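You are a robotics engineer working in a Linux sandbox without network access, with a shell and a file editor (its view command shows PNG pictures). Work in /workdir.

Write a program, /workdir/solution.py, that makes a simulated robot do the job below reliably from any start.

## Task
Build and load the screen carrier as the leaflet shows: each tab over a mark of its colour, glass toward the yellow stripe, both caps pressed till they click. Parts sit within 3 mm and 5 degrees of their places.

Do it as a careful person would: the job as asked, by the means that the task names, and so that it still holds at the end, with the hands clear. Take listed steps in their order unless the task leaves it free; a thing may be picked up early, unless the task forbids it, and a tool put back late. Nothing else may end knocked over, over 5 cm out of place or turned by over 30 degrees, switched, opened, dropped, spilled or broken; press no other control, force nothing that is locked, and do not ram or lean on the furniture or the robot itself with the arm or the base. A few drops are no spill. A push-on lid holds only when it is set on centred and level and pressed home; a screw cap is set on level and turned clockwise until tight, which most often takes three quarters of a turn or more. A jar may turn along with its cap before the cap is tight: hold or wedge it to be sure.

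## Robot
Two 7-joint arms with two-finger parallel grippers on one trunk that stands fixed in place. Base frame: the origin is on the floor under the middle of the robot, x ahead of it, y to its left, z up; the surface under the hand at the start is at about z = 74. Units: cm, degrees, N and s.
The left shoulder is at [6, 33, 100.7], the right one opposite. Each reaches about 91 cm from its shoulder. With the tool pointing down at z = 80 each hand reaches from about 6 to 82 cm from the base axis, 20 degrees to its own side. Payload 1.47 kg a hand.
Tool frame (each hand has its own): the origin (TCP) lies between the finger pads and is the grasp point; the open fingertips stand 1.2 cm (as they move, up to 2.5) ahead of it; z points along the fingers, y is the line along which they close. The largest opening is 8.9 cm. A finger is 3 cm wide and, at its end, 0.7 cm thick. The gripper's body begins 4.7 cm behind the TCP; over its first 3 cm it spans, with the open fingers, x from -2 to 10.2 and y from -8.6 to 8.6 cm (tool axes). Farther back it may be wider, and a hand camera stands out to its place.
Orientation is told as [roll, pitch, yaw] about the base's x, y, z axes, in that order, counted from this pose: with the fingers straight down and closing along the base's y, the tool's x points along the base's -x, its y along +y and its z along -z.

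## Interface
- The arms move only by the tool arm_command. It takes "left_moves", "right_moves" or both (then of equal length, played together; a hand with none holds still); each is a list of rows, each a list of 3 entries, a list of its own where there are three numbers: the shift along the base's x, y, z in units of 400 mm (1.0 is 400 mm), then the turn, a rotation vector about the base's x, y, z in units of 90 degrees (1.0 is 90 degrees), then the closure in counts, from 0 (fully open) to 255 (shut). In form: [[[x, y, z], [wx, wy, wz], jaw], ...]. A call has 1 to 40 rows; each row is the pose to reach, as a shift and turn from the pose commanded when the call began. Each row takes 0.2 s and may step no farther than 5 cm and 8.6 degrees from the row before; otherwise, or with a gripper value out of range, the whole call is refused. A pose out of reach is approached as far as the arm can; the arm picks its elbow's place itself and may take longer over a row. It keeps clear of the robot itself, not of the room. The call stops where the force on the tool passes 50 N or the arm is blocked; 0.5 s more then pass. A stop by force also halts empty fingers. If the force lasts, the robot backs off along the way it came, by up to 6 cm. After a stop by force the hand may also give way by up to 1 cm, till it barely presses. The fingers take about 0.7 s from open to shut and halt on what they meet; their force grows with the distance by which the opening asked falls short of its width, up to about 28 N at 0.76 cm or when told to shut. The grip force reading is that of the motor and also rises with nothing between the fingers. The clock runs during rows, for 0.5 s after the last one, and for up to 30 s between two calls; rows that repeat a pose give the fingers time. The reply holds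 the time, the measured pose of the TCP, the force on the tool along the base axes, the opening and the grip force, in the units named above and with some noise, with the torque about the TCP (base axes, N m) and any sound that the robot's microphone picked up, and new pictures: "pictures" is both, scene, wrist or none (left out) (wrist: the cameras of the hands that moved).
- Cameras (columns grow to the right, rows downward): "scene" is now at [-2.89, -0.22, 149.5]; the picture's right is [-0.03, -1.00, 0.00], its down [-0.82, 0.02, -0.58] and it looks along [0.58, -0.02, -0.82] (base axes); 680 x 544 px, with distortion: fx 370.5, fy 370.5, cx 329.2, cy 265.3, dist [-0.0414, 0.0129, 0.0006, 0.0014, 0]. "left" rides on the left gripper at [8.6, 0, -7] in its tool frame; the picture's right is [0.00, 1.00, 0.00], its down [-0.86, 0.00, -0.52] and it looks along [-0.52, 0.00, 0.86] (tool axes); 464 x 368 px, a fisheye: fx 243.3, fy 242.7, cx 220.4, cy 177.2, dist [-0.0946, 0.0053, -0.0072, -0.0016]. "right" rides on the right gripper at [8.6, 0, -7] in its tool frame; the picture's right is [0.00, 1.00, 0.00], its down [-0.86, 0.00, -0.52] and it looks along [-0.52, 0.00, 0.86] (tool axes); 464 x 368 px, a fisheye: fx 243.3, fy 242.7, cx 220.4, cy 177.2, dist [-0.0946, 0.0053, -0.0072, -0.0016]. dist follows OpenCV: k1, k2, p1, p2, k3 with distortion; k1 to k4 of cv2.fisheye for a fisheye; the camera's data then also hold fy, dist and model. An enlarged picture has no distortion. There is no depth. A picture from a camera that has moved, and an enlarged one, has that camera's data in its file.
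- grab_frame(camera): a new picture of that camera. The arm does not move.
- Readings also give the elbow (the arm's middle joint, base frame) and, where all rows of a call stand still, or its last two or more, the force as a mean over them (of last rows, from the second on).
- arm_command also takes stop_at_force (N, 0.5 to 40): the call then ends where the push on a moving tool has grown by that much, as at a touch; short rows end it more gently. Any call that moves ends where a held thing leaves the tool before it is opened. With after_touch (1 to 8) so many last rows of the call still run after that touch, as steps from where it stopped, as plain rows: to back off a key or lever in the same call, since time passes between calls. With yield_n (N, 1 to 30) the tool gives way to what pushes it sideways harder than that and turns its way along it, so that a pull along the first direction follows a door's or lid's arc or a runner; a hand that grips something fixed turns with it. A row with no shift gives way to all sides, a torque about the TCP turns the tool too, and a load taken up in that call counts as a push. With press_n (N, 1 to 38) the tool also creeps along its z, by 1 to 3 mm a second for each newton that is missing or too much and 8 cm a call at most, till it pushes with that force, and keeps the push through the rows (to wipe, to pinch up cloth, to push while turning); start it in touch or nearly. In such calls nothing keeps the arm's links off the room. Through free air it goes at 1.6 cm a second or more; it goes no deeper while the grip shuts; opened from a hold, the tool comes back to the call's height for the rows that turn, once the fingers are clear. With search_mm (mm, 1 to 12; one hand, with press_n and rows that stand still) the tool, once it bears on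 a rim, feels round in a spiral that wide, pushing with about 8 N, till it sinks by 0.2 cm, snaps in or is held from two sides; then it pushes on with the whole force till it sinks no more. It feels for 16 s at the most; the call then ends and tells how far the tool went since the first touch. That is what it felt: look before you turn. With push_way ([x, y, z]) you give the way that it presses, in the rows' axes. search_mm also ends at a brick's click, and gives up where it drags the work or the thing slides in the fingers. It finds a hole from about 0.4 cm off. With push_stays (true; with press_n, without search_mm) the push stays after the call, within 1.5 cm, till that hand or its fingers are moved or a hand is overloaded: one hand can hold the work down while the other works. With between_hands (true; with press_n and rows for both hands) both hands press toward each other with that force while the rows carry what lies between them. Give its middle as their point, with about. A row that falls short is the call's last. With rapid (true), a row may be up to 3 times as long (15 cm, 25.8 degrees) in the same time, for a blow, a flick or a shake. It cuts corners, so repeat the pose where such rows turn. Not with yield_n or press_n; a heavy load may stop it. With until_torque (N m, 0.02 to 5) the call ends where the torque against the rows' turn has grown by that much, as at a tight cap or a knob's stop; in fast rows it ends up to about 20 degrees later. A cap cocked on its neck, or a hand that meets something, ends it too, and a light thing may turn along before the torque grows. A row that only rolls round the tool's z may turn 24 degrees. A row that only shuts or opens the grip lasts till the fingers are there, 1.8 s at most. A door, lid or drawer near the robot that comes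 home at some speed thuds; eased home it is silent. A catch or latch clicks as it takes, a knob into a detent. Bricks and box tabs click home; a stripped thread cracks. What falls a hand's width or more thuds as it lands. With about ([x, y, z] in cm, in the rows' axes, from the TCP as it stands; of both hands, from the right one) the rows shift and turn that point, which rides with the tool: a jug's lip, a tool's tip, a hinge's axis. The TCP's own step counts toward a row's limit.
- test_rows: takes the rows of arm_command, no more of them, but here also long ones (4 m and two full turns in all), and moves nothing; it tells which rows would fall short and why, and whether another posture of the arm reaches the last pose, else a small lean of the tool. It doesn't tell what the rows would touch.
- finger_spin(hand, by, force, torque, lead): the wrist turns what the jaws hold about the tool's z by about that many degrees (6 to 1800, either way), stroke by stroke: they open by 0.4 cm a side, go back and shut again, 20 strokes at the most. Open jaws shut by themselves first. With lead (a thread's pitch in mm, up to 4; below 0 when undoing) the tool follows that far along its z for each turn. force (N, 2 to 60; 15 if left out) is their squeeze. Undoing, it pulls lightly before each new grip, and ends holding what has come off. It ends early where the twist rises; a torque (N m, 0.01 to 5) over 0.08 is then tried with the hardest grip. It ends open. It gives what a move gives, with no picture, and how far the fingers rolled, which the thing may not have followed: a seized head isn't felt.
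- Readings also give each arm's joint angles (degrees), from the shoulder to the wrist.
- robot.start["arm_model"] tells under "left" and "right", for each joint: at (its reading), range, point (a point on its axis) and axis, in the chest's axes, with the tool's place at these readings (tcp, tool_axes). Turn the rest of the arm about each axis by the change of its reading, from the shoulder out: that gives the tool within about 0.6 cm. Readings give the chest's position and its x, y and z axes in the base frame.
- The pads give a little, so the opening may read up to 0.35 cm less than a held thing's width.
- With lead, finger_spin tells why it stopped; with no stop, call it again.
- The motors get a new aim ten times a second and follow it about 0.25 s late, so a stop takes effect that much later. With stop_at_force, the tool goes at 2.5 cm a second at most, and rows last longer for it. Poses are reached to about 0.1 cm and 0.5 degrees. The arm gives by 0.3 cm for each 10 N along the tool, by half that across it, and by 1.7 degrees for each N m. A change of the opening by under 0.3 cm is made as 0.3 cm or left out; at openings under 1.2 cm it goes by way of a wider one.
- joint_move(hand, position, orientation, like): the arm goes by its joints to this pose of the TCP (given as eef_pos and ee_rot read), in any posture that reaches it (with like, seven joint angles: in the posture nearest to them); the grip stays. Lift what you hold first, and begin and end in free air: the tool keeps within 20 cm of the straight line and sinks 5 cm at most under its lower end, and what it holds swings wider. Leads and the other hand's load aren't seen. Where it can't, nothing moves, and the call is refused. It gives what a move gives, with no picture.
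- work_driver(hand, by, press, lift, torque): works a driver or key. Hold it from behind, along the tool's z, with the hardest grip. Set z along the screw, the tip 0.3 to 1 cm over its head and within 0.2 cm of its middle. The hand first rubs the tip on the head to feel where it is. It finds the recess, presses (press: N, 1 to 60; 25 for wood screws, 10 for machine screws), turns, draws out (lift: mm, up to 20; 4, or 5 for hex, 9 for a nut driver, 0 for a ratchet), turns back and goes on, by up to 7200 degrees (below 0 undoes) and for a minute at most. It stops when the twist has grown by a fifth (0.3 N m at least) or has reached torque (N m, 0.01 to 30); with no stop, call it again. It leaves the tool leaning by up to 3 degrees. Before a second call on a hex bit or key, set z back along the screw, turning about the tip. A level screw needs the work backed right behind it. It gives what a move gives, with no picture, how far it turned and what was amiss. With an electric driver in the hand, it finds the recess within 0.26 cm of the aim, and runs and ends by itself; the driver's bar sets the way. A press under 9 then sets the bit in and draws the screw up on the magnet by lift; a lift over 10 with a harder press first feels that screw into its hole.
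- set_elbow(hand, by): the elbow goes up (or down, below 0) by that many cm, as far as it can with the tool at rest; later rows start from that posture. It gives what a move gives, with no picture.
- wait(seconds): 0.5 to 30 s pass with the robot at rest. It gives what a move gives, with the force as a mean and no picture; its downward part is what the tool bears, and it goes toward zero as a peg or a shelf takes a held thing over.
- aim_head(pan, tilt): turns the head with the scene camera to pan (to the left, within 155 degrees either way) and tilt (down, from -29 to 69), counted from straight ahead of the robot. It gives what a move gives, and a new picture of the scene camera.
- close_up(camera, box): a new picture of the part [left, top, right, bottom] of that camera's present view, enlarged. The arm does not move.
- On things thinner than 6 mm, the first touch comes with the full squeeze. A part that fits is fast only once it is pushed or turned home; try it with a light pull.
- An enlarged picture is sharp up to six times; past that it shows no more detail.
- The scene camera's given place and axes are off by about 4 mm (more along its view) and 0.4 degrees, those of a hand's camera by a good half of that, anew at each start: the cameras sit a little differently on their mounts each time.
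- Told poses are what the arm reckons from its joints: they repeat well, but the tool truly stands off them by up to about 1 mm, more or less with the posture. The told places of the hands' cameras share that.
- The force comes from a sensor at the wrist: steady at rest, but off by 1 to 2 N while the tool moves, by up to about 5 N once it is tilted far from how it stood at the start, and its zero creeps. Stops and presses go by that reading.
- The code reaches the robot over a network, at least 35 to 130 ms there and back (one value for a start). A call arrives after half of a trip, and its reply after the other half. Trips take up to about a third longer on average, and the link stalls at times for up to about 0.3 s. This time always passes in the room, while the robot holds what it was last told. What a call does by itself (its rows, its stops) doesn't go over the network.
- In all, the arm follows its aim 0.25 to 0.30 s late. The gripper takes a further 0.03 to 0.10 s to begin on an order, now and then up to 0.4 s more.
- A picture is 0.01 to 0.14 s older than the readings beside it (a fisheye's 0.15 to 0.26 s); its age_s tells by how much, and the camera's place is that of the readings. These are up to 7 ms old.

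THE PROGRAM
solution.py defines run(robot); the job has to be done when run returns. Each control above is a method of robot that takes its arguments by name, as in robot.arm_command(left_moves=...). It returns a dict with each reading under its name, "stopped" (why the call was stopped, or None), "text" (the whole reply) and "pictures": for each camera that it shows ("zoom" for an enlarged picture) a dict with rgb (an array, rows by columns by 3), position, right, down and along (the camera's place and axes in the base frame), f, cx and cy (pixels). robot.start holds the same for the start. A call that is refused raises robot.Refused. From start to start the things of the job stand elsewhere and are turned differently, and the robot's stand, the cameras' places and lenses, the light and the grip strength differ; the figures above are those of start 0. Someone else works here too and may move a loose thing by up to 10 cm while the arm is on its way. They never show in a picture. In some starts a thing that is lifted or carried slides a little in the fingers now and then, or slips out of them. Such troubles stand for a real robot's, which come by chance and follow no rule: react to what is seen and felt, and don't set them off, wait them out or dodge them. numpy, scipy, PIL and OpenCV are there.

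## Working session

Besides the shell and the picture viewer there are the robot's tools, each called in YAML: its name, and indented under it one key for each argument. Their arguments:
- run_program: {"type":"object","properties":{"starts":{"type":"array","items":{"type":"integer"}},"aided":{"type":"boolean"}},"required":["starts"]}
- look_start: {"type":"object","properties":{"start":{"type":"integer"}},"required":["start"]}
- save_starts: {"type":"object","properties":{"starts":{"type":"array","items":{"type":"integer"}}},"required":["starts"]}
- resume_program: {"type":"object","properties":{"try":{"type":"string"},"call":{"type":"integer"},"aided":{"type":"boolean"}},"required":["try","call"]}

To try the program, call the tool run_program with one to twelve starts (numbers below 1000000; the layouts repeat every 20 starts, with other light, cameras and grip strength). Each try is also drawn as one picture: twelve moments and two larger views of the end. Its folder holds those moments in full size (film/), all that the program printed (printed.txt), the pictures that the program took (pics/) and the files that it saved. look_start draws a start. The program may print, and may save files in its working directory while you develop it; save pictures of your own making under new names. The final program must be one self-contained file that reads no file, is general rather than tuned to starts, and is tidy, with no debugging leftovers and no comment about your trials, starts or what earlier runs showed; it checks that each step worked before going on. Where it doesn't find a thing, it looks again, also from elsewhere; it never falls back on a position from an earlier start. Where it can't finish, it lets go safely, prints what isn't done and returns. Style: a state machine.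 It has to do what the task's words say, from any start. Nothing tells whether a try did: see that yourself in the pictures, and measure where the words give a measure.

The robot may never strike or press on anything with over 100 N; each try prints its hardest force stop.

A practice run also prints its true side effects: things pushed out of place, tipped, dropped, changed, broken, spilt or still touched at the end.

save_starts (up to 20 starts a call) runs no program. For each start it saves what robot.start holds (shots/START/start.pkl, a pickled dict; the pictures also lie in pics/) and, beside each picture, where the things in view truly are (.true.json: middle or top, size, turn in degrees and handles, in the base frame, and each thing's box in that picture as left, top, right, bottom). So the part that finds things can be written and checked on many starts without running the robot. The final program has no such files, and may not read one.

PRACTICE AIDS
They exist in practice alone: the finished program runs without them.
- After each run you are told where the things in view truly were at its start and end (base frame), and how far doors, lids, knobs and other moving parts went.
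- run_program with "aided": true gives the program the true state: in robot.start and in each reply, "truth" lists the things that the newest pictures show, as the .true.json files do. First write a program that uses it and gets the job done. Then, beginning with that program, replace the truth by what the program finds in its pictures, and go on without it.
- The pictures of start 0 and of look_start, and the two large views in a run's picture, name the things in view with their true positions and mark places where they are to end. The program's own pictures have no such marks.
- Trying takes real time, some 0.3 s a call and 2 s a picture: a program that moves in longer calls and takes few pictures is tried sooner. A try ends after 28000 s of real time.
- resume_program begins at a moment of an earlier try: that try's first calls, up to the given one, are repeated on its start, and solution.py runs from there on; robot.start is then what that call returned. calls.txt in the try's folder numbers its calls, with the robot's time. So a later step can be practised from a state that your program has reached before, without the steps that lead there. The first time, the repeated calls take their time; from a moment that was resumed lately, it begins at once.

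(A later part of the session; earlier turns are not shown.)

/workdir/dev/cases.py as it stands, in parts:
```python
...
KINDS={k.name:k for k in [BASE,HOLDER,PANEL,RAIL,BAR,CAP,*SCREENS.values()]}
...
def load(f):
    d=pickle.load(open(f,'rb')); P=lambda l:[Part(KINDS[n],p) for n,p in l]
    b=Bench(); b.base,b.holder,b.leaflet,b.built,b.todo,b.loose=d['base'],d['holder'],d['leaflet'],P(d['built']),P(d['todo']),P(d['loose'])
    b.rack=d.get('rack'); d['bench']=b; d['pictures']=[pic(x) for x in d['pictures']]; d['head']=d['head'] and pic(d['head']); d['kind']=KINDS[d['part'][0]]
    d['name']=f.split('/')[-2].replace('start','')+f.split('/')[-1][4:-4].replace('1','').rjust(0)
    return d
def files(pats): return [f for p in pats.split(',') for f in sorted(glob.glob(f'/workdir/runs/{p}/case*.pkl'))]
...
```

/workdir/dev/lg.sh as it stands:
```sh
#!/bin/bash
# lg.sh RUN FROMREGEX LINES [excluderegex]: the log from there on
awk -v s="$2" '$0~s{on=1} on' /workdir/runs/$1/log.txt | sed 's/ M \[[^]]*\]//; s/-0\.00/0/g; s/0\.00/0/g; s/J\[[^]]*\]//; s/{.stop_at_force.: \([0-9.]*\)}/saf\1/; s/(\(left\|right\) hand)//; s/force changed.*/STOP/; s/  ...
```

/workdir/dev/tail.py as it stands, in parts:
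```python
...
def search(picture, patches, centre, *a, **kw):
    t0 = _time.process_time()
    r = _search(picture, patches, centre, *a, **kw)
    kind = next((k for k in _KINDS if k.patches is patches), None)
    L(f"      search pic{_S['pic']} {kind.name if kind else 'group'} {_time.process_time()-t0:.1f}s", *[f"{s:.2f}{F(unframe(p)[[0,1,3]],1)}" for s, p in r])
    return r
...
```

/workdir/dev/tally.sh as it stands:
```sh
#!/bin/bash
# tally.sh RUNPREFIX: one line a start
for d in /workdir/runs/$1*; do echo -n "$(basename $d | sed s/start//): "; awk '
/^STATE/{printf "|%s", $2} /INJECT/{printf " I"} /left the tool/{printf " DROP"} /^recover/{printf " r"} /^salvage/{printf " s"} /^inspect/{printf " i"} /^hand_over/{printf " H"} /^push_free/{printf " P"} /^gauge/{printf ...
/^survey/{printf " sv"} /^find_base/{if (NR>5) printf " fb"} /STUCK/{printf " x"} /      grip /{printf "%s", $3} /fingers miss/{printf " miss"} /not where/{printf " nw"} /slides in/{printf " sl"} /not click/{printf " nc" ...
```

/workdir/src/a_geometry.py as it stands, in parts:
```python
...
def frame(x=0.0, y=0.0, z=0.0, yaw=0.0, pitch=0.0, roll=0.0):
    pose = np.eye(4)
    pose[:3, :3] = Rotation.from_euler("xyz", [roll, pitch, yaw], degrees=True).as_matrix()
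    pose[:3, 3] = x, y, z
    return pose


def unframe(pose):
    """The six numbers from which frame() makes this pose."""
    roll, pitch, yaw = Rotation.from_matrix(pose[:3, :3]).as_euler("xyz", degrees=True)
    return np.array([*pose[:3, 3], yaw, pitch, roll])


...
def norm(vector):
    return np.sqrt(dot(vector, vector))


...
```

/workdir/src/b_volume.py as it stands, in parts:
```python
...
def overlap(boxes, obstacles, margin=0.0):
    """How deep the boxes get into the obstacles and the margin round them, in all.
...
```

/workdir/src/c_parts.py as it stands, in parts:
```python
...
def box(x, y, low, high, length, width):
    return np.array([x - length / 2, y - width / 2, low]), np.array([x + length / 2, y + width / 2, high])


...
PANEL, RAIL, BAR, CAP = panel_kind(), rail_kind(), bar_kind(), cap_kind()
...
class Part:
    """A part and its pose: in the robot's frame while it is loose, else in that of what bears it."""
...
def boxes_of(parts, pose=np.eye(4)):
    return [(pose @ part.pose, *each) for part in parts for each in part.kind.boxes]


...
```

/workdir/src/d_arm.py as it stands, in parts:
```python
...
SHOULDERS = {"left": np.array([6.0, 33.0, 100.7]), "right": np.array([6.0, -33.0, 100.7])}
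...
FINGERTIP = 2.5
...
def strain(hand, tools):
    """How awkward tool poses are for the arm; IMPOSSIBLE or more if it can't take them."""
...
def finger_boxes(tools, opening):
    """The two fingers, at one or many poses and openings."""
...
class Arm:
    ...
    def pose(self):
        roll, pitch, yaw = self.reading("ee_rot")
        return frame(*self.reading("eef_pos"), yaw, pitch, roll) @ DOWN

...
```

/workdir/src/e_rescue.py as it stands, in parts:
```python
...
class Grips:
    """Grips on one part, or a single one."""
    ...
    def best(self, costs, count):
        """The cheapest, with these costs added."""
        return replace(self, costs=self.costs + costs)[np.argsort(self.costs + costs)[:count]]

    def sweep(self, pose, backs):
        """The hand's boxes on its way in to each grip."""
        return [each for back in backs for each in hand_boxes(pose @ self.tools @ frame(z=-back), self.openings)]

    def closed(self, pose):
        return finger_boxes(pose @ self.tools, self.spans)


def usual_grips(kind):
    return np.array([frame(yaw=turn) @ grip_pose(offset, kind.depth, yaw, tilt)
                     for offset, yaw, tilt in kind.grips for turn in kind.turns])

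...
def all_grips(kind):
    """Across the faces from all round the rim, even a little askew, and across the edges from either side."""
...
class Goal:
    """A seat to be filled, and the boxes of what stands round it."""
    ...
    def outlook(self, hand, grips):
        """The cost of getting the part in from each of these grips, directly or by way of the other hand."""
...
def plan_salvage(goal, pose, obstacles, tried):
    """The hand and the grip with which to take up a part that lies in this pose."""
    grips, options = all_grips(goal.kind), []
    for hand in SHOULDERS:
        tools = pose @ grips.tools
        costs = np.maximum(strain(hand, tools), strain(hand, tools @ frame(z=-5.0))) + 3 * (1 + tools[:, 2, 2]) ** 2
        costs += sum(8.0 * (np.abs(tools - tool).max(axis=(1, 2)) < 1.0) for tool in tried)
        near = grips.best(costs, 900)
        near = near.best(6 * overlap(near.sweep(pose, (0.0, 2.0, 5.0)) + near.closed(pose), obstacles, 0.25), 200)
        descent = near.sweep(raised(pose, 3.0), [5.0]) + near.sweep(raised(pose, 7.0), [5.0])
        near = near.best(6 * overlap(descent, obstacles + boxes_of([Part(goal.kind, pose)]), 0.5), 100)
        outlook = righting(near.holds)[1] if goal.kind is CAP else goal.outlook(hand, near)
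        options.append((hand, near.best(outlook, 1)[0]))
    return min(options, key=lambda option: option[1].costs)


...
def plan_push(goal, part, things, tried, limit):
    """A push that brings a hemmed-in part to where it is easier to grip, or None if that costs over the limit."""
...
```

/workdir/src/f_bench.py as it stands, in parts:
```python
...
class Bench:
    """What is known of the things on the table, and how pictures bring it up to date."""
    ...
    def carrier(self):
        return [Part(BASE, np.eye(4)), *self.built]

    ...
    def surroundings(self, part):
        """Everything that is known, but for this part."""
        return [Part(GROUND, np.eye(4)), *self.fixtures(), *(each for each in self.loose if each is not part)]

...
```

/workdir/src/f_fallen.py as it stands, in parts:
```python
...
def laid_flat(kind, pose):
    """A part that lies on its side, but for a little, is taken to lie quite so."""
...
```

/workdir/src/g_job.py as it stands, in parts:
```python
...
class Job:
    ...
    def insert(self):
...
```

```bash
cd /workdir && dev/tally.sh 082; dev/lg.sh 082_start3010 "^choose" 90
```

```text
082_3010: |5 DROP r I I r sc6.8 i H i H i H i H i H i H i H i H i H GIVE UP the hands cannot pass the red screen on
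choose red screen step 5
 plan right 0.1 [0.3 0.0 0.8 180.0 0.0 0.0] [0.3 0.0 0.8 180.0 0.0 0.0]
find_screen red screen step 5
 #168 r n13 [59.37 -26.99 89.22] [-0.1 0.0 -82.1] F [-0.3 -0.4 -0.1] o 1.48 
 fit1 pic169 group sup 0.47 of 170 moved [0.16 0.02 0 0 0 0] at [67.28 -23.22 74.00 -82.25] 
 fit2 pic169 red screen sup 0.92 of 24 moved [-0.06 -0.03 0 0 0 0] at [64.45 -23.66 82.00 97.75] 
grasp red screen step 5
 #170 r n2 [59.36 -26.98 89.22] [-0.1 0.0 -82.1] F [-0.3 -0.4 0.1] o 1.48 
 #171 r n8 [64.45 -23.32 85.46] [-0.1 0.0 -82.1] F [-0.4 -0.4 0.0] o 1.48 
 #172 r n6 [64.39 -23.29 82.69] [-0.2 0.0 -82.1] F [-0.4 -0.4 0.1] o 1.48 saf6.0 
 #173 r n2 [64.48 -23.31 82.87] [0.3 0.0 -82.1] F [2.5 -0.1 0.1] o 0.29 
 #174 r n3 [64.39 -23.31 84.79] [-0.2 0.0 -82.1] F [-0.3 -0.4 -0.1] o 0.0 row 3 : the held thing left the tool; the commanded pose i 
recover red screen step 5
 #175 r n12 [70.39 -21.11 98.16] [7.6 -12.8 -111.6] F [-0.4 -0.5 -0.1] o 8.87 
 #177 r n10 [55.38 -23.05 96.26] [15.0 0.1 -81.0] F [-0.4 -0.4 -0.3] o 8.87 
 #179 r n22 [59.26 -26.51 97.14] [-4.7 11.6 113.0] F [-0.1 0.0 0.1] o 8.87 
 #180 r n9 [60.34 -27.51 97.31] [-13.1 -7.6 70.1] F [-0.4 -0.4 -0.3] o 8.87 
 #182 r n12 [70.92 -24.23 98.14] [-7.6 -12.8 130.0] F [-0.4 -0.3 0.2] o 8.87 
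 locate case1 sup 0.77 of 571 at [64.3 -23.7 81.9 98.0 -0.2 -5.3] None
retake red screen step 5
!! AGAIN the red screen cannot be brought to its place
choose red screen step 5
 plan right 0.1 [0.3 0.0 0.8 180.0 0.0 0.0] [0.3 0.0 0.8 180.0 0.0 0.0]
find_screen red screen step 5
 #184 r n23 [58.81 -27.16 89.13] [0.0 -0.3 -82.1] F [-0.3 -0.6 0.0] o 1.44 
 fit3 pic185 group sup 0.46 of 167 moved [0.11 0.08 0 0 0 0] at [67.27 -23.21 74.00 -82.00] 
 fit4 pic185 red screen sup 0.88 of 24 moved [-0.01 -0.01 0 0 0 0] at [64.43 -23.69 82.00 98.00] 
grasp red screen step 5
 #186 r n2 [58.81 -27.16 89.13] [0.0 -0.3 -82.1] F [-0.3 -0.5 0.0] o 1.44 
 #187 r n8 [64.38 -23.39 85.42] [0.0 -0.3 -82.1] F [-0.4 -0.7 0.1] o 1.44 
 #188 r n1 [64.38 -23.40 85.53] [0.0 -0.3 -82.1] F [-0.3 -0.6 0.0] o 1.44 
 #189 r n6 [64.34 -23.30 82.86] [0.0 -0.3 -82.1] F [-0.5 -0.5 0.1] o 1.44 saf6.0 
 #190 r n2 [64.43 -23.37 82.90] [0.5 0.2 -82.1] F [2.3 0.1 0.7] o 0.29 
 #191 r n3 [64.36 -23.37 84.78] [0.0 0.3 -82.1] F [-0.3 -0.5 -0.6] o 0.29 
align red screen step 5
INJECT lift 1.2
INJECT drop at row 3 of 5
 #192 r n5 [64.33 -23.38 84.08] [0.1 0.2 -82.0] F [-0.3 -0.4 0.0] o 1.28 
recover red screen step 5
 #193 r n13 [70.37 -21.15 98.10] [7.6 -13.0 -111.8] F [-0.7 -0.6 -0.1] o 8.84 
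 #195 r n10 [55.36 -23.12 96.20] [14.8 -0.2 -81.0] F [-0.5 -0.2 -0.2] o 8.84 
 #197 r n22 [59.21 -26.55 97.13] [-4.8 11.3 112.6] F [-0.7 0.0 0.2] o 8.84 
 #198 r n9 [60.30 -27.60 97.27] [-13.0 -7.5 69.8] F [-0.5 -0.2 -0.2] o 8.84 
 #200 r n12 [70.86 -24.31 98.08] [-7.8 -13.2 129.8] F [-0.5 0.0 0.2] o 8.84 
 locate case2 sup 0.78 of 390 at [67.2 -23.3 82.6 98.0 -0.0 21.2] None
retake red screen step 5
!! AGAIN the red screen cannot be taken up again
salvage red screen step 5
 grip right c6.8 span 0.3 ov 0.0 tip [0.0 -0.3 -1.2] dir [0.0 -0.4 -0.9] at [66.88 -23.34 83.87] [0.1 0.0 -1.0]
 #203 r n9 [66.56 -23.46 88.80] [-4.1 -0.4 98.2] F [-0.3 -0.5 0.1] o 2.23 
 #204 r n1 [66.57 -23.35 88.80] [-4.0 0.1 98.2] F [-0.5 -0.3 0.1] o 2.23 
 #205 r n13 [66.86 -23.31 83.78] [-4.0 0.1 98.2] F [-0.5 -0.1 0.1] o 2.23 saf3.5 
 #206 r n2 [66.83 -23.32 83.86] [-3.7 -0.1 98.1] F [-2.1 -1.3 1.7] o 0.95 
 shove ways [-4 0 8] [-3 3 8] [-1 0 2] [-5 5 5]
 #207 r n18 [62.86 -23.28 91.82] [-4.0 0.0 98.2] F [-0.6 -0.2 -0.9] o 0.52 saf7.0 
 #208 r n2 [62.85 -23.26 92.85] [-4.0 0.1 98.2] F [-0.6 -0.4 -0.9] o 0.52 saf7.0 
inspect red screen step 5
 #209 r n10 [60.98 -9.89 105.89] [-0.1 0.0 90.1] F [-0.7 -0.4 -0.9] o 0.52 
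 #212 r n22 [60.99 -9.87 105.91] [-0.1 0.3 -105.5] F [-0.6 -0.1 -0.7] o 0.52 
 #213 r n5 [60.99 -9.84 105.92] [0.0 0.3 -89.8] F [-0.6 -0.5 -1.0] o 0.52 
 WEDGED [-0.0 -0.0 -0.3 -0.3 -0.2 1.2]
 in hand [0.0 0.1 1.4 0.3 0.2 -1.2] truth None None -> hand_over
hand_over red screen step 5
 pass c6.0 tip [-6.5 0.0 -3.7] dir [1.0 0.0 -0.0] A [0.1 0.6 -0.8] B [61.60 9.31 108.44] [0.2 -0.8 -0.6]
 #216 r n10 [62.95 -0.81 107.01] [14.6 36.5 -74.9] F [-0.5 -0.1 -1.0] o 0.52 
 #218 l n22 [59.17 18.80 115.55] [-19.3 50.9 79.8] F [-1.0 0.2 -0.2] o 2.32 
 #219 l n1 [59.18 18.67 115.52] [-20.3 50.8 79.0] F [-1.1 -0.3 -0.1] o 2.32 
 #220 l n30 [61.62 9.31 108.45] [-20.4 50.8 79.0] F [-1.3 0.0 -0.1] o 2.32 saf3.5 
 #221 l n2 [61.61 9.31 108.43] [-20.3 50.8 79.1] F [-2.4 -0.1 -0.4] o 0.52 
 #222 r n2 [62.98 -0.81 107.00] [14.7 36.5 -75.0] F [-0.5 0.0 0.0] o 2.32 
 #223 r n9 [61.81 -8.27 116.39] [14.7 36.5 -75.1] F [-0.6 0.1 -0.1] o 2.32 
 #225 r n23 [36.04 -56.98 101.94] [0.1 0.2 140.1] F [-0.7 -0.3 -0.2] o 2.32 
!! AGAIN the hands cannot pass the red screen on
inspect red screen step 5
 #226 l n11 [61.01 9.87 105.99] [0.1 -0.1 89.7] F [-1.2 0.2 -1.4] o 0.52 
 #229 l n22 [61.03 9.79 105.94] [0.0 0.0 -105.8] F [-0.9 0.1 -1.4] o 0.52 
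 #230 l n5 [61.00 9.83 105.93] [0.1 0.0 -90.5] F [-1.1 0.4 -1.4] o 0.52 
 WEDGED [-0.4 0.2 0.2 0.5 0.2 -3.7]
 in hand [-8.5 0.2 -3.9 85.8 86.3 -93.7] truth None None -> hand_over
hand_over red screen step 5
 pass c0.0 tip [0.0 0.0 -1.7] dir [0.0 0.0 -1.0] A [0.2 -0.8 -0.6] B [62.91 -0.49 106.62] [0.1 0.6 -0.8]
 #233 l n23 [61.80 9.09 107.83] [2.8 47.2 108.4] F [-1.2 0.0 -0.9] o 0.52 
 #234 l n6 [61.91 8.98 108.05] [-24.2 49.5 73.7] F [-1.4 0.2 -1.1] o 0.52 
 #235 r n23 [61.56 -7.98 115.80] [-16.2 -36.3 105.0] F [-0.7 -0.1 -0.3] o 2.32 
 #236 r n30 [63.00 -0.55 106.47] [-16.2 -36.3 104.9] F [-0.4 0.0 -0.2] o 2.32 saf3.5 
 #237 r n2 [62.99 -0.54 106.48] [-16.6 -36.4 104.9] F [-1.2 -0.5 -0.3] o 0.56 
 #238 l n2 [61.91 9.00 108.03] [-24.5 49.6 73.3] F [-1.4 0.2 0.0] o 2.32 
 #239 l n9 [59.55 18.39 115.14] [-24.6 49.6 73.3] F [-1.3 0.1 -0.3] o 2.32 
 #240 l n23 [35.98 56.91 101.96] [-0.1 0.1 -140.3] F [-1.3 0.2 -0.3] o 2.32 
!! AGAIN the hands cannot pass the red screen on
```

```bash
cd /workdir && cat > dev/drops.py <<'E'
import glob,re,numpy as np,os
rows=[]; n=0
for f in sorted(glob.glob('/workdir/runs/0[4-9]*/log.txt')):
    L=open(f).read().split('\n'); 
    if not any(l.startswith('calibrate') for l in L[:40]): continue
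    n+=1
    state=kind=None; origin=None; t0=None; fresh=False
    for i,l in enumerate(L):
        m=re.match(r'(\w+) (.*) step (\d+)',l)
        if m:
            state,kind=m[1],m[2]
            if state=='salvage': fresh=False
        m=re.match(r'\s+#(\d+) t(\d+) \w n(\d+) \[([^\]]*)\]',l)
        if m:
            p=np.array(m[4].split(),float)
            if state=='grasp' and 'left the tool' not in l and ' n2 ' in l: origin=p; t0=int(m[2]); fresh=True
            if 'left the tool' in l and origin is not None:
                r=re.search(r'row (\d+)',l)
                end=[x for x in L[i:] if x.startswith(('STATE','GIVE','finish'))][:1]
                rows.append((kind,f.split('/')[-2],state,fresh,r and r[1],m[3],round(np.linalg.norm((p-origin)[:2]),1),round((p-origin)[2],1),int(m[2])-t0,end and end[0][:5]))
print(n,'logs')
seen=set()
for r in sorted(rows,key=lambda r:(r[0].split()[-1],r[6])):
    k=(r[0],r[1][4:],r[2])
    if k in seen or not r[3]: continue
    seen.add(k); print(*r[:3],'row',r[4],'/',r[5],'away',r[6],'up',r[7],'t',r[8],r[9])
E
python dev/drops.py
```

```text
133 logs
keeper bar 061_start1045 align row 4 / 21 away 0.0 up 11.4 t 3 STATE
keeper bar 061_start1051 grasp row 3 / 3 away 0.1 up 2.0 t 1 STATE
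keeper bar 081_start3001 align row 4 / 28 away 0.1 up 11.4 t 2 STATE
keeper bar 041_start75 align row 6 / 16 away 5.2 up 12.7 t 3 STATE
keeper bar 077_start2028 align row 10 / 24 away 14.5 up 13.3 t 3 STATE
keeper bar 050_start1002 align row 16 / 27 away 31.6 up 13.8 t 4 STATE
cap 044_start111 insert row 2 / 2 away 23.1 up 10.2 t 18 GIVE 
side panel 050_start1000 align row 4 / 15 away 0.0 up 10.3 t 3 STATE
side panel 068_start1091 align row 4 / 30 away 0.0 up 9.6 t 2 STATE
side panel 077_start2023 align row 4 / 25 away 0.1 up 11.6 t 3 STATE
side panel 044_start116 align row 9 / 15 away 12.3 up 12.1 t 4 STATE
side panel 055_start1036 inspect row 11 / 18 away 22.3 up 19.8 t 13 STATE
side panel 043_start105 align row 6 / 9 away 33.0 up 9.5 t 9 STATE
cross rail 061_start1053 align row 4 / 11 away 0.1 up 11.6 t 3 STATE
cross rail 075_start2012 align row 4 / 14 away 0.1 up 11.6 t 3 STATE
cross rail 041_start76 align row 5 / 25 away 0.2 up 12.0 t 3 STATE
cross rail 077_start2023 align row 5 / 19 away 0.4 up 12.1 t 3 STATE
cross rail 061_start1055 align row 5 / 19 away 0.5 up 12.1 t 2 STATE
cross rail 050_start1009 align row 5 / 19 away 1.2 up 12.1 t 2 STATE
cross rail 055_start1040 align row 6 / 18 away 1.8 up 12.2 t 2 STATE
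cross rail 077_start2033 align row 8 / 11 away 9.2 up 12.1 t 3 STATE
cross rail 055_start1041 align row 10 / 19 away 12.5 up 12.1 t 3 STATE
cross rail 043_start107 align row 9 / 18 away 12.8 up 12.2 t 3 STATE
green screen 041_start75 align row 4 / 17 away 0.0 up 11.2 t 3 STATE
green screen 053_start1025 grasp row 3 / 3 away 0.0 up 2.1 t 1 STATE
green screen 055_start1037 align row 1 / 19 away 0.0 up 2.2 t 1 STATE
purple screen 055_start1040 align row 1 / 16 away 0.0 up 2.7 t 2 STATE
green screen 077_start2023 align row 4 / 25 away 0.0 up 11.2 t 2 STATE
red screen 081_start3010 grasp row 3 / 3 away 0.0 up 2.0 t 1 GIVE 
red screen 041_start91 grasp row 3 / 3 away 0.1 up 1.9 t 1 STATE
green screen 041_start91 align row 4 / 18 away 0.1 up 10.6 t 3 STATE
purple screen 044_start112 grasp row 3 / 3 away 0.1 up 2.0 t 1 STATE
green screen 044_start112 grasp row 3 / 3 away 0.1 up 1.9 t 1 STATE
green screen 052_start1012 align row 1 / 19 away 0.1 up 4.0 t 2 STATE
red screen 061_start1045 align row 1 / 16 away 0.1 up 2.4 t 2 STATE
green screen 075_start2013 align row 2 / 18 away 0.1 up 4.4 t 2 STATE
green screen 050_start1005 align row 5 / 18 away 0.7 up 12.0 t 3 STATE
red screen 075_start2013 align row 10 / 18 away 8.4 up 12.0 t 4 STATE
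```

```bash
cd /workdir && for r in 053_start1025 055_start1037 055_start1040 041_start91 044_start112 052_start1012 061_start1045 075_start2013 041_start75 077_start2023 050_start1005; do echo "== $r"; awk '/^(grasp|align) .*screen/{k=$2" "$3} /^(grasp|align) (side|cross|keeper|cap)/{k=""} /left the tool/{if(k){on=1; print "  DROP", k}} /^STATE/{on=0} on&&/locate case|  grip |MISS|WEDGED|^hand_over|^push/{print substr($0,1,95)}' runs/$r/log.txt | sed 's/  */ /g; s/tip.*//; s/None//' | head -12; done
```

```text
== 053_start1025
 DROP green screen
 locate case1 sup 0.84 of 552 at [70.6 -29.5 81.9 -97.4 -0.2 -1.0] 
 grip right c0.0 span 0.3 ov 0.0 
== 055_start1037
 DROP green screen
 locate case1 sup 0.81 of 574 at [60.7 -23.9 81.9 -93.6 -0.7 1.8] 
 grip right c0.0 span 0.3 ov 0.0 
== 055_start1040
 DROP purple screen
 locate case4 sup 0.77 of 570 at [40.0 -28.5 82.0 89.2 -0.4 -3.8] 
 grip right c1.3 span 0.3 ov 0.0 
== 041_start91
 DROP red screen
 locate case1 sup 0.77 of 577 at [72.9 -30.1 81.9 87.5 0.5 -1.7] truth [-0.02 -0.05 0.04] 
 grip right c4.5 span 0.3 ov 0.0 
 DROP green screen
 locate case2 sup 0.75 of 577 at [70.0 -30.1 82.0 87.2 -0.4 -0.9] truth [-0.01 -0.04 -0.09
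 grip right c0.0 span 0.3 ov 0.0 
== 044_start112
 DROP purple screen
 locate case1 sup 0.78 of 542 at [56.6 -13.1 81.9 80.4 -0.0 -5.4] truth [-0.02 0.08 0.07] 
 grip left c2.2 span 0.3 ov 0.0 
 DROP green screen
 locate case2 sup 0.81 of 578 at [73.6 -15.8 81.9 -99.7 -0.1 1.9] truth [-0.04 -0.14 0.13]
 grip right c2.6 span 0.3 ov 0.0 
== 052_start1012
 DROP green screen
 locate case1 sup 0.82 of 568 at [72.6 -15.6 82.0 -100.5 -0.1 -1.0] 
 grip right c1.1 span 0.3 ov 0.0 
== 061_start1045
 DROP red screen
 locate case1 sup 0.71 of 564 at [66.9 -28.9 81.9 83.1 0.1 -6.5] 
 grip right c4.2 span 0.3 ov 0.0 
== 075_start2013
 DROP red screen
 locate case1 sup 0.68 of 509 at [50.0 -24.8 82.8 76.2 -0.1 28.2] 
 grip right c3.6 span 0.3 ov 0.0 
 DROP green screen
 locate case2 sup 0.79 of 579 at [43.4 -29.5 82.0 82.2 -0.6 2.4] 
 grip right c0.0 span 0.3 ov 0.0 
== 041_start75
 DROP green screen
 locate case1 sup 0.63 of 1205 at [52.9 -17.6 76.2 77.0 -0.1 -89.9] truth [-0.01 -0.09 0.1
 grip right c8.1 span 7.4 ov 0.0 
hand_over green screen step 9
== 077_start2023
 DROP green screen
 locate case4 sup 0.77 of 523 at [61.9 -31.5 76.4 -89.2 0.3 87.7] 
 grip right c7.6 span 7.4 ov 0.0 
hand_over green screen step 10
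== 050_start1005
 DROP green screen
 locate case1 sup 0.84 of 570 at [64.6 -29.0 81.9 83.0 -0.4 -0.7] 
 grip right c0.0 span 0.3 ov 0.0 
```

```bash
cd /workdir && cat src/b_volume.py | sed -n 1,70p; ls dev; grep -n "def load" -A25 dev/caps2.py dev/*.py | head -60
```

```text
# ---------------------------------------------------------------- bodies that may lie any way round

TINTS = [*HUES, "black", "plain", "grey", "white"]
LOOKALIKES = {"black": ["plain"], "plain": ["black", "grey", "white"],
              "grey": ["plain", "white", "black"], "white": ["plain", "grey"]}


def block(tint, xs, ys, zs):
    """A coloured box, from its extents along the three axes."""
    return tint, *np.array([xs, ys, zs], float).T


def buried(points, blocks):
    return np.any([np.all((points > low) & (points < high), axis=-1) for _, low, high in blocks], axis=0)


def faces(blocks):
    """The colour, centre, normal and two half sides of each face that is more than a line."""
    for (tint, low, high), axis, side in itertools.product(blocks, range(3), (-1, 1)):
        out, first, second = np.roll(np.diag(high - low) / 2, -axis, axis=0)
        if min(first.sum(), second.sum()) > 0.06:
            yield tint, (low + high) / 2 + side * out, side * unit(out), first, side * second


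def skin_of(blocks, spacing=0.35):
    """Samples of a body's surface. Each row holds a point, its normal, its area and its colour."""
    rows = []
    for tint, centre, normal, *sides in faces(blocks):
        counts = np.ceil(2 * np.linalg.norm(sides, axis=1) / spacing)
        shares = list(itertools.product(*((2 * np.arange(count) + 1) / count - 1 for count in counts)))
        points, area = centre + np.array(shares) @ sides, 4 * np.linalg.norm(np.cross(*sides)) / len(shares)
        bare = ~buried(points + 0.005 * normal, blocks)
        rows += [[*point, *normal, area, TINTS.index(tint)] for point in points[bare]]
    return np.array(rows)


def contour_of(blocks):
    """The edges of a body's faces, for fitting from any side."""
    rows = []
    for tint, centre, normal, *sides in faces(blocks):
        edges = outline(centre + np.array([(-1, -1), (1, -1), (1, 1), (-1, 1)]) @ sides, tint, normal=normal)
        points, out = edges[:, :3], 0.005 * edges[:, 6:9]
        alike = [each for each in blocks if each[0] == tint]
        beneath, beyond = points + out - 0.05 * normal, points + out - 0.005 * normal
        edges[:, 15] = ~buried(beneath, blocks)
        rows.append(edges[~buried(points - out + 0.005 * normal, blocks) & ~buried(beyond, alike)])
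    return np.vstack(rows)


def corners_of(boxes):
    return np.vstack([carry(pose, list(itertools.product(*zip(low, high)))) for pose, low, high in boxes])


def overlap(boxes, obstacles, margin=0.0):
    """How deep the boxes get into the obstacles and the margin round them, in all.

    Each is a pose with two corners. The boxes may have many poses each, and there is a sum for each of them.
    """
    total = np.zeros(boxes[0][0].shape[:-2])
    for (poses, low, high), (pose, other_low, other_high) in itertools.product(boxes, obstacles):
        local, half, other_half = inverse(pose) @ poses, (high - low) / 2, (other_high - other_low) / 2
        offset = carry(local, [low + half]).reshape(*total.shape, 3) - other_low - other_half
        near = np.all(np.abs(offset) < other_half + np.abs(local[..., :3, :3]) @ half + margin, axis=-1)
        if near.any():
            turns = local[near][:, :3, :3]
            own = np.swapaxes(turns, 1, 2)
            crossed = [unit(np.cross(own, axis) + 1e-6) for axis in np.eye(3)]
            axes = np.concatenate([own, np.broadcast_to(np.eye(3), own.shape), *crossed], axis=1)
            gaps = np.abs(dot(axes, offset[near][:, None])) - np.abs(axes @ turns) @ half - np.abs(axes) @ other_half
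            total[near] += np.maximum(0.0, margin - gaps.max(axis=1))
brief.sh
caphold.py
capneg.py
caps2.py
capset.py
capshow.py
capsit.py
capsit2.py
capstat.py
capvar.py
cases.py
drops.py
e1.py
e2.py
e3.py
e4.py
e5.py
e6.py
e7.py
e8.py
ed.py
exp.py
exp2.py
exp3.py
facing.py
firsts.py
flips.py
flips2.py
flips3.py
handshow.py
hazard.py
held.py
ins.py
insp.py
lg.sh
lib0.py
lib1.py
mod.py
montage.py
newshow.py
newstat.py
ov.py
pic.py
reach.py
rect.py
redrop.py
resume.sh
salv.sh
scrstat.py
scrstop.py
sheet.py
show.py
summ.py
surv.py
t_cal.py
t_cal2.py
t_cal3.py
t_cap.py
t_clash.py
t_col.py
t_crowd.py
t_face.py
t_fall.py
t_far.py
t_gain.py
t_hand.py
t_hold.py
t_hook.py
t_lines.py
t_one.py
t_pass.py
t_plan.py
t_plan2.py
t_plan3.py
t_post.py
t_rect.py
t_salv.py
t_scores.py
t_scr.py
t_search.py
t_shove.py
t_stock.py
t_stock2.py
t_view.py
t_wedge.py
t_z.py
tail.py
tally.sh
varsum.sh
x_press.py
x_pull.py
x_step.py
x_var.py
dev/cases.py:7:def load(f):
dev/cases.py-8-    d=pickle.load(open(f,'rb')); P=lambda l:[Part(KINDS[n],p) for n,p in l]
dev/cases.py-9-    b=Bench(); b.base,b.holder,b.leaflet,b.built,b.todo,b.loose=d['base'],d['holder'],d['leaflet'],P(d['built']),P(d['todo']),P(d['loose'])
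dev/cases.py-10-    b.rack=d.get('rack'); d['bench']=b; d['pictures']=[pic(x) for x in d['pictures']]; d['head']=d['head'] and pic(d['head']); d['kind']=KINDS[d['part'][0]]
dev/cases.py-11-    d['name']=f.split('/')[-2].replace('start','')+f.split('/')[-1][4:-4].replace('1','').rjust(0)
dev/cases.py-12-    return d
dev/cases.py-13-def files(pats): return [f for p in pats.split(',') for f in sorted(glob.glob(f'/workdir/runs/{p}/case*.pkl'))]
dev/cases.py-14-def grid(ims,cols,f='/workdir/view/a.png'):
dev/cases.py-15-    h=max(i.shape[0] for i in ims); w=max(i.shape[1] for i in ims)
dev/cases.py-16-    ims=[np.pad(i,((0,h-i.shape[0]),(0,w-i.shape[1]),(0,0))) for i in ims]; ims+=[ims[0]*0]*(-len(ims)%cols)
dev/cases.py-17-    Image.fromarray(np.vstack([np.hstack(ims[k:k+cols]) for k in range(0,len(ims),cols)])).save(f)
dev/cases.py-18-if __name__=='__main__':
dev/cases.py-19-    ims=[]; which=[int(k) for k in sys.argv[2].split(',')]
dev/cases.py-20-    for f in files(sys.argv[1]):
dev/cases.py-21-        d=load(f)
dev/cases.py-22-        for k in which:
dev/cases.py-23-            im=d['pictures'][k].rgb.astype(np.uint8)[:300].copy(); cv2.putText(im,d['name'],(4,16),0,.6,(255,0,255),2); ims.append(im)
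dev/cases.py-24-    grid(ims,4)
--
dev/rect.py:5:def load(run,i,kind='*'):
dev/rect.py-6-    run=glob.glob(f'runs/{run}_*')[0]
dev/rect.py-7-    f=glob.glob(f'{run}/pics/{i:03d}_{kind}.png')[0]
dev/rect.py-8-    p=json.load(open(f[:-4]+'.json'))
dev/rect.py-9-    for k in ['position','right','down','along','dist']:
dev/rect.py-10-        if k in p: p[k]=np.array(p[k],float)
dev/rect.py-11-    p['rgb']=np.array(Image.open(f).convert('RGB')); return p
dev/rect.py-12-def rect(p,o,ex,ey,xr,yr,s=100,gain=1.,grid=True):
dev/rect.py-13-    o,ex,ey=map(lambda v:np.array(v,float),(o,ex,ey))
dev/rect.py-14-    xs=np.arange(xr[0],xr[1],1/s); ys=np.arange(yr[1],yr[0],-1/s)
dev/rect.py-15-    X,Y=np.meshgrid(xs,ys)
dev/rect.py-16-    uv=fish(p,o+X.reshape(-1,1)*ex+Y.reshape(-1,1)*ey).astype(np.float32)
dev/rect.py-17-    im=cv2.remap(p['rgb'],uv[:,0].reshape(X.shape),uv[:,1].reshape(X.shape),cv2.INTER_CUBIC)
dev/rect.py-18-    im=(255*(im/255.)**(1/gain)).astype(np.uint8)
dev/rect.py-19-    if grid:
dev/rect.py-20-        ov=im.copy()
dev/rect.py-21-        for x in np.arange(np.ceil(xr[0]),xr[1]):
dev/rect.py-22-            u=int(round((x-xr[0])*s)); cv2.line(ov,(u,0),(u,im.shape[0]),(255,255,0),1); cv2.putText(im,f'{x:.0f}',(u+2,14),0,.5,(255,0,0),1);cv2.putText(ov,f'{x:.0f}',(u+2,14),0,.5,(255,0,0),1)
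dev/rect.py-23-        for y in np.arange(np.ceil(yr[0]),yr[1]):
dev/rect.py-24-            v=int(round((yr[1]-y)*s)); cv2.line(ov,(0,v),(im.shape[1],v),(255,255,0),1); cv2.putText(im,f'{y:.0f}',(2,v-2),0,.5,(255,0,0),1);cv2.putText(ov,f'{y:.0f}',(2,v-2),0,.5,(255,0,0),1)
dev/rect.py-25-        im=cv2.addWeighted(im,.7,ov,.3,0)
dev/rect.py-26-    return im
dev/rect.py-27-def stack(ims,f='view/a.png'):
dev/rect.py-28-    w=max(i.shape[1] for i in ims)
dev/rect.py-29-    Image.fromarray(np.vstack([np.pad(i,((0,4),(0,w-i.shape[1]),(0,0))) for i in ims])).save(f)
--
dev/t_stock.py:5:def load(f):
dev/t_stock.py-6-    d=json.load(open(f[:-4]+'.json'))
dev/t_stock.py-7-    d['rgb']=np.array(Image.open(f).convert('RGB'))
dev/t_stock.py-8-    return d
dev/t_stock.py-9-def overview(run):
dev/t_stock.py-10-    z=sorted(glob.glob(run+'/pics/*_zoom.png'))
dev/t_stock.py-11-    return stitched([load(f) for f in z[3:6]])
dev/t_stock.py-12-if __name__=='__main__':
dev/t_stock.py-13-    for run in sorted(glob.glob(sys.argv[1])):
dev/t_stock.py-14-        try: pic=overview(run)
dev/t_stock.py-15-        except Exception as e: print(run,e); continue
dev/t_stock.py-16-        out=[]
dev/t_stock.py-17-        for kind in (RAIL,):
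dev/t_stock.py-18-            found = search(pic, kind.patches, TABLE_MIDDLE + (0, 0, kind.rest), TABLE_REACH, kind.headings,
dev/t_stock.py-19-                   min(0.3, kind.size[0] / 11), 12, (kind.size[0], 2.5), kind.least)
```

```bash
cd /workdir && python dev/pic.py 082_start3010 194,196,199,201 2 640
```

```text
(no output)
```

View /workdir/view/a.png

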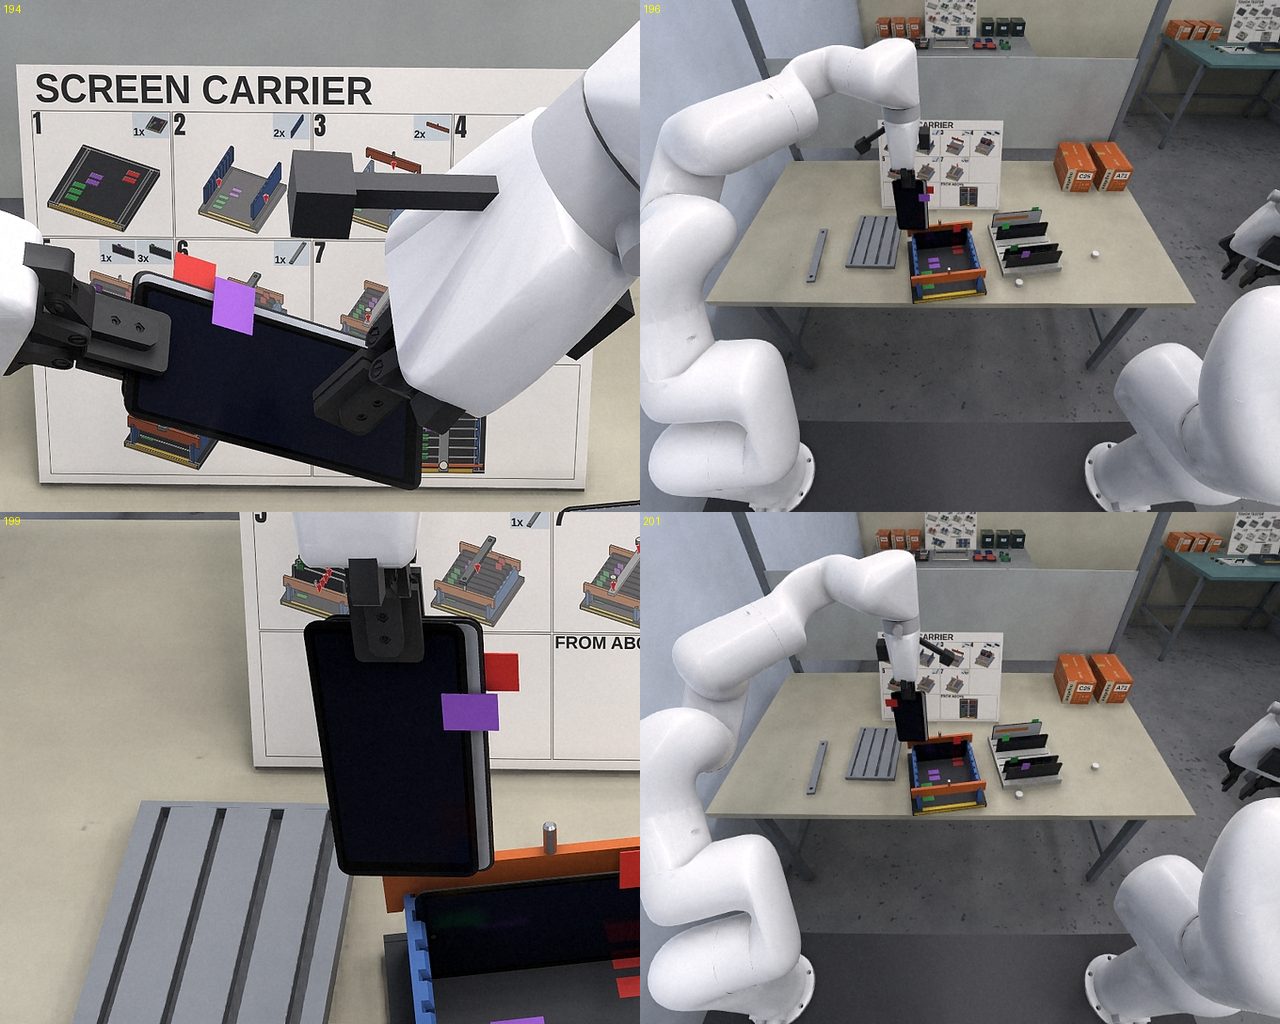

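```bash
cd /workdir && sed -n 1,6p dev/cases.py; cat dev/t_salv.py | head -40; cat dev/mod.py; grep -n "def grip_pose" -A8 src/e_plan.py
```

```text
import sys,glob,pickle; sys.path.insert(0,'/workdir/dev')
from mod import *
from PIL import Image
KINDS={k.name:k for k in [BASE,HOLDER,PANEL,RAIL,BAR,CAP,*SCREENS.values()]}
def pic(d):
    p=Picture.__new__(Picture); p.__dict__.update(d); p.rgb=p.rgb.astype(np.float32); p.tints={}; return p
import sys; sys.path.insert(0,'/workdir/dev')
from t_fall import *
import os
np.set_printoptions(precision=1,suppress=True,linewidth=200)
for f in files(sys.argv[1]):
    d=load(f); T=things(d); b=d['bench']; kind=d['kind']
    cf=f.replace('.pkl','.npy')
    if os.path.exists(cf): pose=np.load(cf)
    else:
        s=locate(d['pictures'],kind,[d['last_seen'],d['part'][1],b.base@d['seat'][1]],T,np.random.default_rng(0)); pose=laid_flat(kind,s.pose); np.save(cf,pose)
    t0=time.time()
    goal=Goal(kind,b.base@d['seat'][1],boxes_of(b.carrier(),b.base))
    hand,g=plan_salvage(goal,pose,boxes_of(T),[])
    tool=pose@g.tools; ld=Part(kind,pinched(kind,inverse(g.tools),g.spans))
    direct=goal.directly(hand,inverse(ld.pose)[None])[0]
    w=ways_out(ld,tool,g.spans,boxes_of(T))[0]
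    print(d['name'],kind.name[:6],'e',np.array(truth(d,pose)),hand,f'c{g.costs:.1f} span {g.spans} ov {overlap(g.sweep(pose),boxes_of(T)):.1f} tip',(g.tools@(0,0,2.5,1))[:3],'dir',g.tools[:3,2],'w',tool[:3,2],f'direct {direct:.1f} out',w,f'{time.time()-t0:.0f}s',end=' ')
    if direct>8:
        g2,X,c=plan_handover(goal,hand,ld,g.spans)
        print(f'\n      pass c{c:.1f} tip',(g2.tools@(0,0,2.5,1))[:3],'dir',g2.tools[:3,2],'A',(X@inverse(ld.pose))[:3,2],'B',(X@g2.tools)[:3,2],f'direct {goal.directly(other(hand),g2.tools[None])[0]:.1f} {time.time()-t0:.0f}s',end='')
    print(flush=True)
import glob
exec(''.join(open(f).read() for f in sorted(glob.glob('/workdir/src/[a-f]_*.py'))))
7:def grip_pose(offset, depth, yaw, tilt):
8-    """The tool's pose in a part's frame, with the fingers' lowest corner that deep."""
9-    tips = frame(offset, 0.0, 1.5 * abs(np.sin(np.radians(tilt))) - depth, yaw, tilt)
10-    return tips @ frame(z=FINGERTIP) @ DOWN
11-
12-
13-def crowding(tools, opening, obstacles):
14-    """For each tool pose, a cost for coming near the obstacles, and a high one for meeting them."""
15-    hand = hand_boxes(tools, opening)
```

```bash
cd /workdir && python - <<'E'
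p='src/e_rescue.py'; s=open(p).read()
def sub(old,new):
    global s
    assert s.count(old)==1, old
    s=s.replace(old,new)
sub('''    def closed(self, pose):
        return finger_boxes(pose @ self.tools, self.spans)
''','''    def closed(self, pose):
        return finger_boxes(pose @ self.tools, self.spans)

    def closing(self, pose):
        """The room that the fingers pass through as they close."""
        return [each for share in (0.3, 0.6) for each in finger_boxes(pose @ self.tools, share * self.openings)]
''')
open('/tmp/e_rescue_try.py','w').write(s)
E
cat > /tmp/t.py <<'E'
import sys; sys.path.insert(0,'/workdir/dev')
from cases import *
np.set_printoptions(precision=1,suppress=True,linewidth=200)
d=load('/workdir/runs/082_start3010/case2.pkl'); b=d['bench']; kind=d['kind']; part=Part(kind,d['found']); T=b.surroundings(part)
goal=Goal(kind,b.base@d['seat'][1],boxes_of(b.carrier(),b.base)); pose=d['found']; obstacles=boxes_of(T)
for p in b.loose:
    if p.kind.is_screen: print(p.kind.name,unframe(p.pose))
grips=all_grips(kind)
for hand in SHOULDERS:
    tools = pose @ grips.tools
    costs = np.maximum(strain(hand, tools), strain(hand, tools @ frame(z=-5.0))) + 3 * (1 + tools[:, 2, 2]) ** 2
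    near = grips.best(costs, 2500); c0=near.costs.copy()
    sw=overlap(near.sweep(pose, (0.0, 2.0, 5.0)), obstacles, 0.25); cl=overlap(near.closed(pose), obstacles, 0.25)
    gap=overlap([(pose@near.tools@frame(z=FINGERTIP),*box(0,0,-2.5,0,3.0,1.4))],obstacles)
    out=goal.outlook(hand,near)
    tot=c0+6*sw+6*cl+out+15*gap
    for k in np.argsort(tot)[:7]:
        g=near[k]; print(hand,f'{tot[k]:.1f} base {c0[k]:.1f} sw {sw[k]:.2f} cl {cl[k]:.2f} gap {gap[k]:.2f} out {out[k]:.1f} open {g.openings:.1f} tip',(g.tools@(0,0,2.5,1))[:3],'dir',g.tools[:3,2])
print(plan_push(goal,part,T,[],30))
E
python /tmp/t.py
```

```text
purple screen [ 58.7 -24.4  82.   98.    0.    0. ]
green screen [ 61.5 -24.   82.   98.    0.    0. ]
purple screen [ 67.3 -23.2  82.  -82.    0.    0. ]
green screen [ 70.1 -22.8  82.   98.    0.    0. ]
green screen [ 75.9 -22.   82.  -82.    0.    0. ]
left 19.7 base 3.0 sw 0.00 cl 0.94 gap 0.61 out 2.1 open 2.2 tip [ 0.   0.1 -0.4] dir [-0.6 -0.3 -0.7]
left 19.7 base 3.0 sw 0.00 cl 0.94 gap 0.61 out 2.1 open 2.2 tip [ 0.   0.1 -0.4] dir [-0.6 -0.3 -0.7]
left 20.7 base 3.2 sw 0.02 cl 0.94 gap 0.60 out 2.7 open 2.2 tip [ 1.7  0.1 -0.4] dir [-0.6 -0.3 -0.7]
left 20.7 base 3.2 sw 0.02 cl 0.94 gap 0.60 out 2.7 open 2.2 tip [ 1.7  0.1 -0.4] dir [-0.6 -0.3 -0.7]
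left 20.7 base 2.6 sw 0.00 cl 1.24 gap 0.55 out 2.5 open 2.4 tip [ 0.   0.  -0.7] dir [-0.6 -0.3 -0.7]
left 20.7 base 2.6 sw 0.00 cl 1.24 gap 0.55 out 2.5 open 2.4 tip [ 0.   0.  -0.7] dir [-0.6 -0.3 -0.7]
left 21.4 base 4.3 sw 0.00 cl 0.60 gap 0.50 out 6.0 open 2.2 tip [ 8.1  0.3 -1.2] dir [-0.5 -0.2 -0.9]
right 15.9 base 2.0 sw 0.00 cl 0.80 gap 0.61 out 0.0 open 2.2 tip [ 0.  -0.3 -1.2] dir [ 0.  -0.4 -0.9]
right 15.9 base 2.0 sw 0.00 cl 0.80 gap 0.61 out 0.0 open 2.2 tip [ 0.  -0.3 -1.2] dir [ 0.  -0.4 -0.9]
right 16.5 base 2.2 sw 0.00 cl 0.80 gap 0.61 out 0.4 open 2.2 tip [ 1.7 -0.3 -1.2] dir [ 0.  -0.4 -0.9]
right 16.5 base 2.2 sw 0.00 cl 0.80 gap 0.61 out 0.4 open 2.2 tip [ 1.7 -0.3 -1.2] dir [ 0.  -0.4 -0.9]
right 17.2 base 1.7 sw 0.00 cl 1.21 gap 0.55 out 0.0 open 2.4 tip [ 0.  -0.4 -1.6] dir [ 0.  -0.4 -0.9]
right 17.2 base 1.7 sw 0.00 cl 1.21 gap 0.55 out 0.0 open 2.4 tip [ 0.  -0.4 -1.6] dir [ 0.  -0.4 -0.9]
right 17.7 base 1.8 sw 0.00 cl 1.21 gap 0.55 out 0.4 open 2.4 tip [ 1.7 -0.4 -1.6] dir [ 0.  -0.4 -0.9]
Push(cost=np.float64(10.875982586751904), hand='left', tool=array([[ -0.9,  -0.1,   0.5,  63.2],
       [ -0.1,   1. ,   0.1, -13.2],
       [ -0.5,   0. ,  -0.9,  82.1],
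       [  0. ,   0. ,   0. ,   1. ]]), opening=0.0, shift=array([ 0.7, -5. ,  0. ]))
```

```bash
cd /workdir && cp src/e_rescue.py /tmp/e_rescue_old.py && python - <<'E'
p='src/e_rescue.py'; s=open(p).read()
def sub(old,new):
    global s
    assert s.count(old)==1, old
    s=s.replace(old,new)
sub('''    def closed(self, pose):
        return finger_boxes(pose @ self.tools, self.spans)
''','''    def closed(self, pose):
        return finger_boxes(pose @ self.tools, self.spans)

    def catch(self, pose, obstacles):
        """How much of other things the fingers would pinch along with the part."""
        beside = overlap(finger_boxes(pose @ self.tools, self.openings), obstacles)
        return np.maximum(0.0, overlap(self.closed(pose), obstacles) - beside)
''')
sub('''        near = near.best(6 * overlap(near.sweep(pose, (0.0, 2.0, 5.0)) + near.closed(pose), obstacles, 0.25), 200)
''','''        clash = overlap(near.sweep(pose, (0.0, 2.0, 5.0)) + near.closed(pose), obstacles, 0.25)
        near = near.best(6 * clash + 40 * near.catch(pose, obstacles), 200)
''')
open(p,'w').write(s)
E
cat > dev/t_catch.py <<'E'
import sys; sys.path.insert(0,'/workdir/dev')
from cases import *
import mod, time
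np.set_printoptions(precision=1,suppress=True,linewidth=200)
catch=Grips.catch
fs=files(sys.argv[1]); n=0
for f in fs:
    try: d=pickle.load(open(f,'rb'))
    except Exception: continue
    if d['found'] is None: continue
    d['pictures']=[]; P=lambda l:[Part(KINDS[n],p) for n,p in l]
    b=Bench(); b.base,b.holder,b.leaflet,b.built,b.todo,b.loose,b.rack=d['base'],d['holder'],d['leaflet'],P(d['built']),P(d['todo']),P(d['loose']),d.get('rack')
    kind=KINDS[d['part'][0]]; pose=laid_flat(kind,d['found']); part=Part(kind,pose); T=b.surroundings(part); O=boxes_of(T)
    goal=Goal(kind,b.base@d['seat'][1],boxes_of(b.carrier(),b.base))
    Grips.catch=lambda *a:0.0
    h0,g0=plan_salvage(goal,pose,O,[]); n+=1
    c=float(catch(g0,pose,O))
    if c>0.02:
        Grips.catch=catch; h,g=plan_salvage(goal,pose,O,[]); p=kind is not CAP and plan_push(goal,part,T,[],g.costs-5)
        print(f.split('runs/')[1][:-4],kind.name[:6],unframe(pose)[[2,4,5]],f'old {g0.costs:.1f} catch {c:.2f} span {g0.spans} new {g.costs:.1f} span {g.spans} catch {float(catch(g,pose,O)):.2f}',p and f'push {p.cost:.1f}',flush=True)
print(n,'cases')
E
ls runs/0[5-8]*/case*.pkl | wc -l; timeout 550 python dev/t_catch.py '08*,07*,06*'
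```

```text
185
082_start3010/case2 red sc [82.6 -0.  21.2] old 6.8 catch 0.30 span 0.3 new 18.0 span 0.3 catch 0.00 push 11.4
072_start2007/case1 cross  [ 78.3  27.9 -90. ] old 892.0 catch 0.41 span 3.5 new 908.2 span 3.5 catch 0.41 None
077_start2028/case12 cap [ 73.5   0.  114.8] old 21.1 catch 0.35 span 2.2 new 30.8 span 2.2 catch 0.00 False
077_start2030/case10 cap [74.   0.  82.8] old 240.5 catch 1.52 span 2.2 new 289.9 span 2.2 catch 0.25 False
077_start2030/case3 cap [73.6  0.  85.3] old 110.8 catch 0.77 span 2.2 new 141.8 span 2.2 catch 0.77 False
077_start2033/case1 cross  [76.1  0.5 57.2] old 20.1 catch 0.32 span 0.8 new 24.7 span 0.8 catch 0.00 push 10.2
077_start2033/case10 cap [75.1  0.  90. ] old 40.7 catch 1.30 span 2.2 new 60.9 span 2.2 catch 0.37 False
077_start2033/case11 cap [ 77.2   0.  107.3] old 34.0 catch 0.20 span 2.2 new 42.0 span 2.2 catch 0.11 False
077_start2033/case9 cap [ 74.    0.  102.1] old 140.8 catch 1.41 span 2.2 new 179.5 span 2.2 catch 0.49 False
077_start2039/case10 cap [ 76.6   0.  123.4] old 17.1 catch 0.17 span 2.2 new 22.9 span 2.2 catch 0.14 False
077_start2039/case11 cap [ 76.7  -0.  116.4] old 14.8 catch 0.18 span 2.2 new 17.1 span 2.2 catch 0.05 False
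077_start2039/case13 cap [76.5 -0.  93.3] old 14.8 catch 0.16 span 2.2 new 20.8 span 2.2 catch 0.15 False
077_start2039/case2 cap [76.8 -0.  79.6] old 17.1 catch 0.05 span 2.2 new 19.1 span 2.2 catch 0.05 False
077_start2039/case3 cap [76.6 -0.  87.4] old 21.5 catch 0.21 span 2.2 new 29.8 span 2.2 catch 0.21 False
077_start2039/case5 cap [81.   0.  76.7] old 26.4 catch 0.82 span 2.2 new 59.3 span 2.2 catch 0.82 False
077_start2039/case6 cap [76.5 -0.  93.7] old 22.2 catch 0.46 span 2.2 new 30.0 span 2.2 catch 0.02 False
077_start2039/case9 cap [76.5  0.  86.2] old 26.0 catch 0.32 span 2.2 new 35.7 span 2.2 catch 0.24 False
079_start2053/case2 cap [ 72.3   0.  106.4] old 108.2 catch 0.71 span 2.2 new 136.4 span 2.2 catch 0.67 False
079_start2053/case6 cap [73.5  0.  41.5] old 74.2 catch 0.71 span 2.2 new 102.5 span 2.2 catch 0.71 False
166 cases
```

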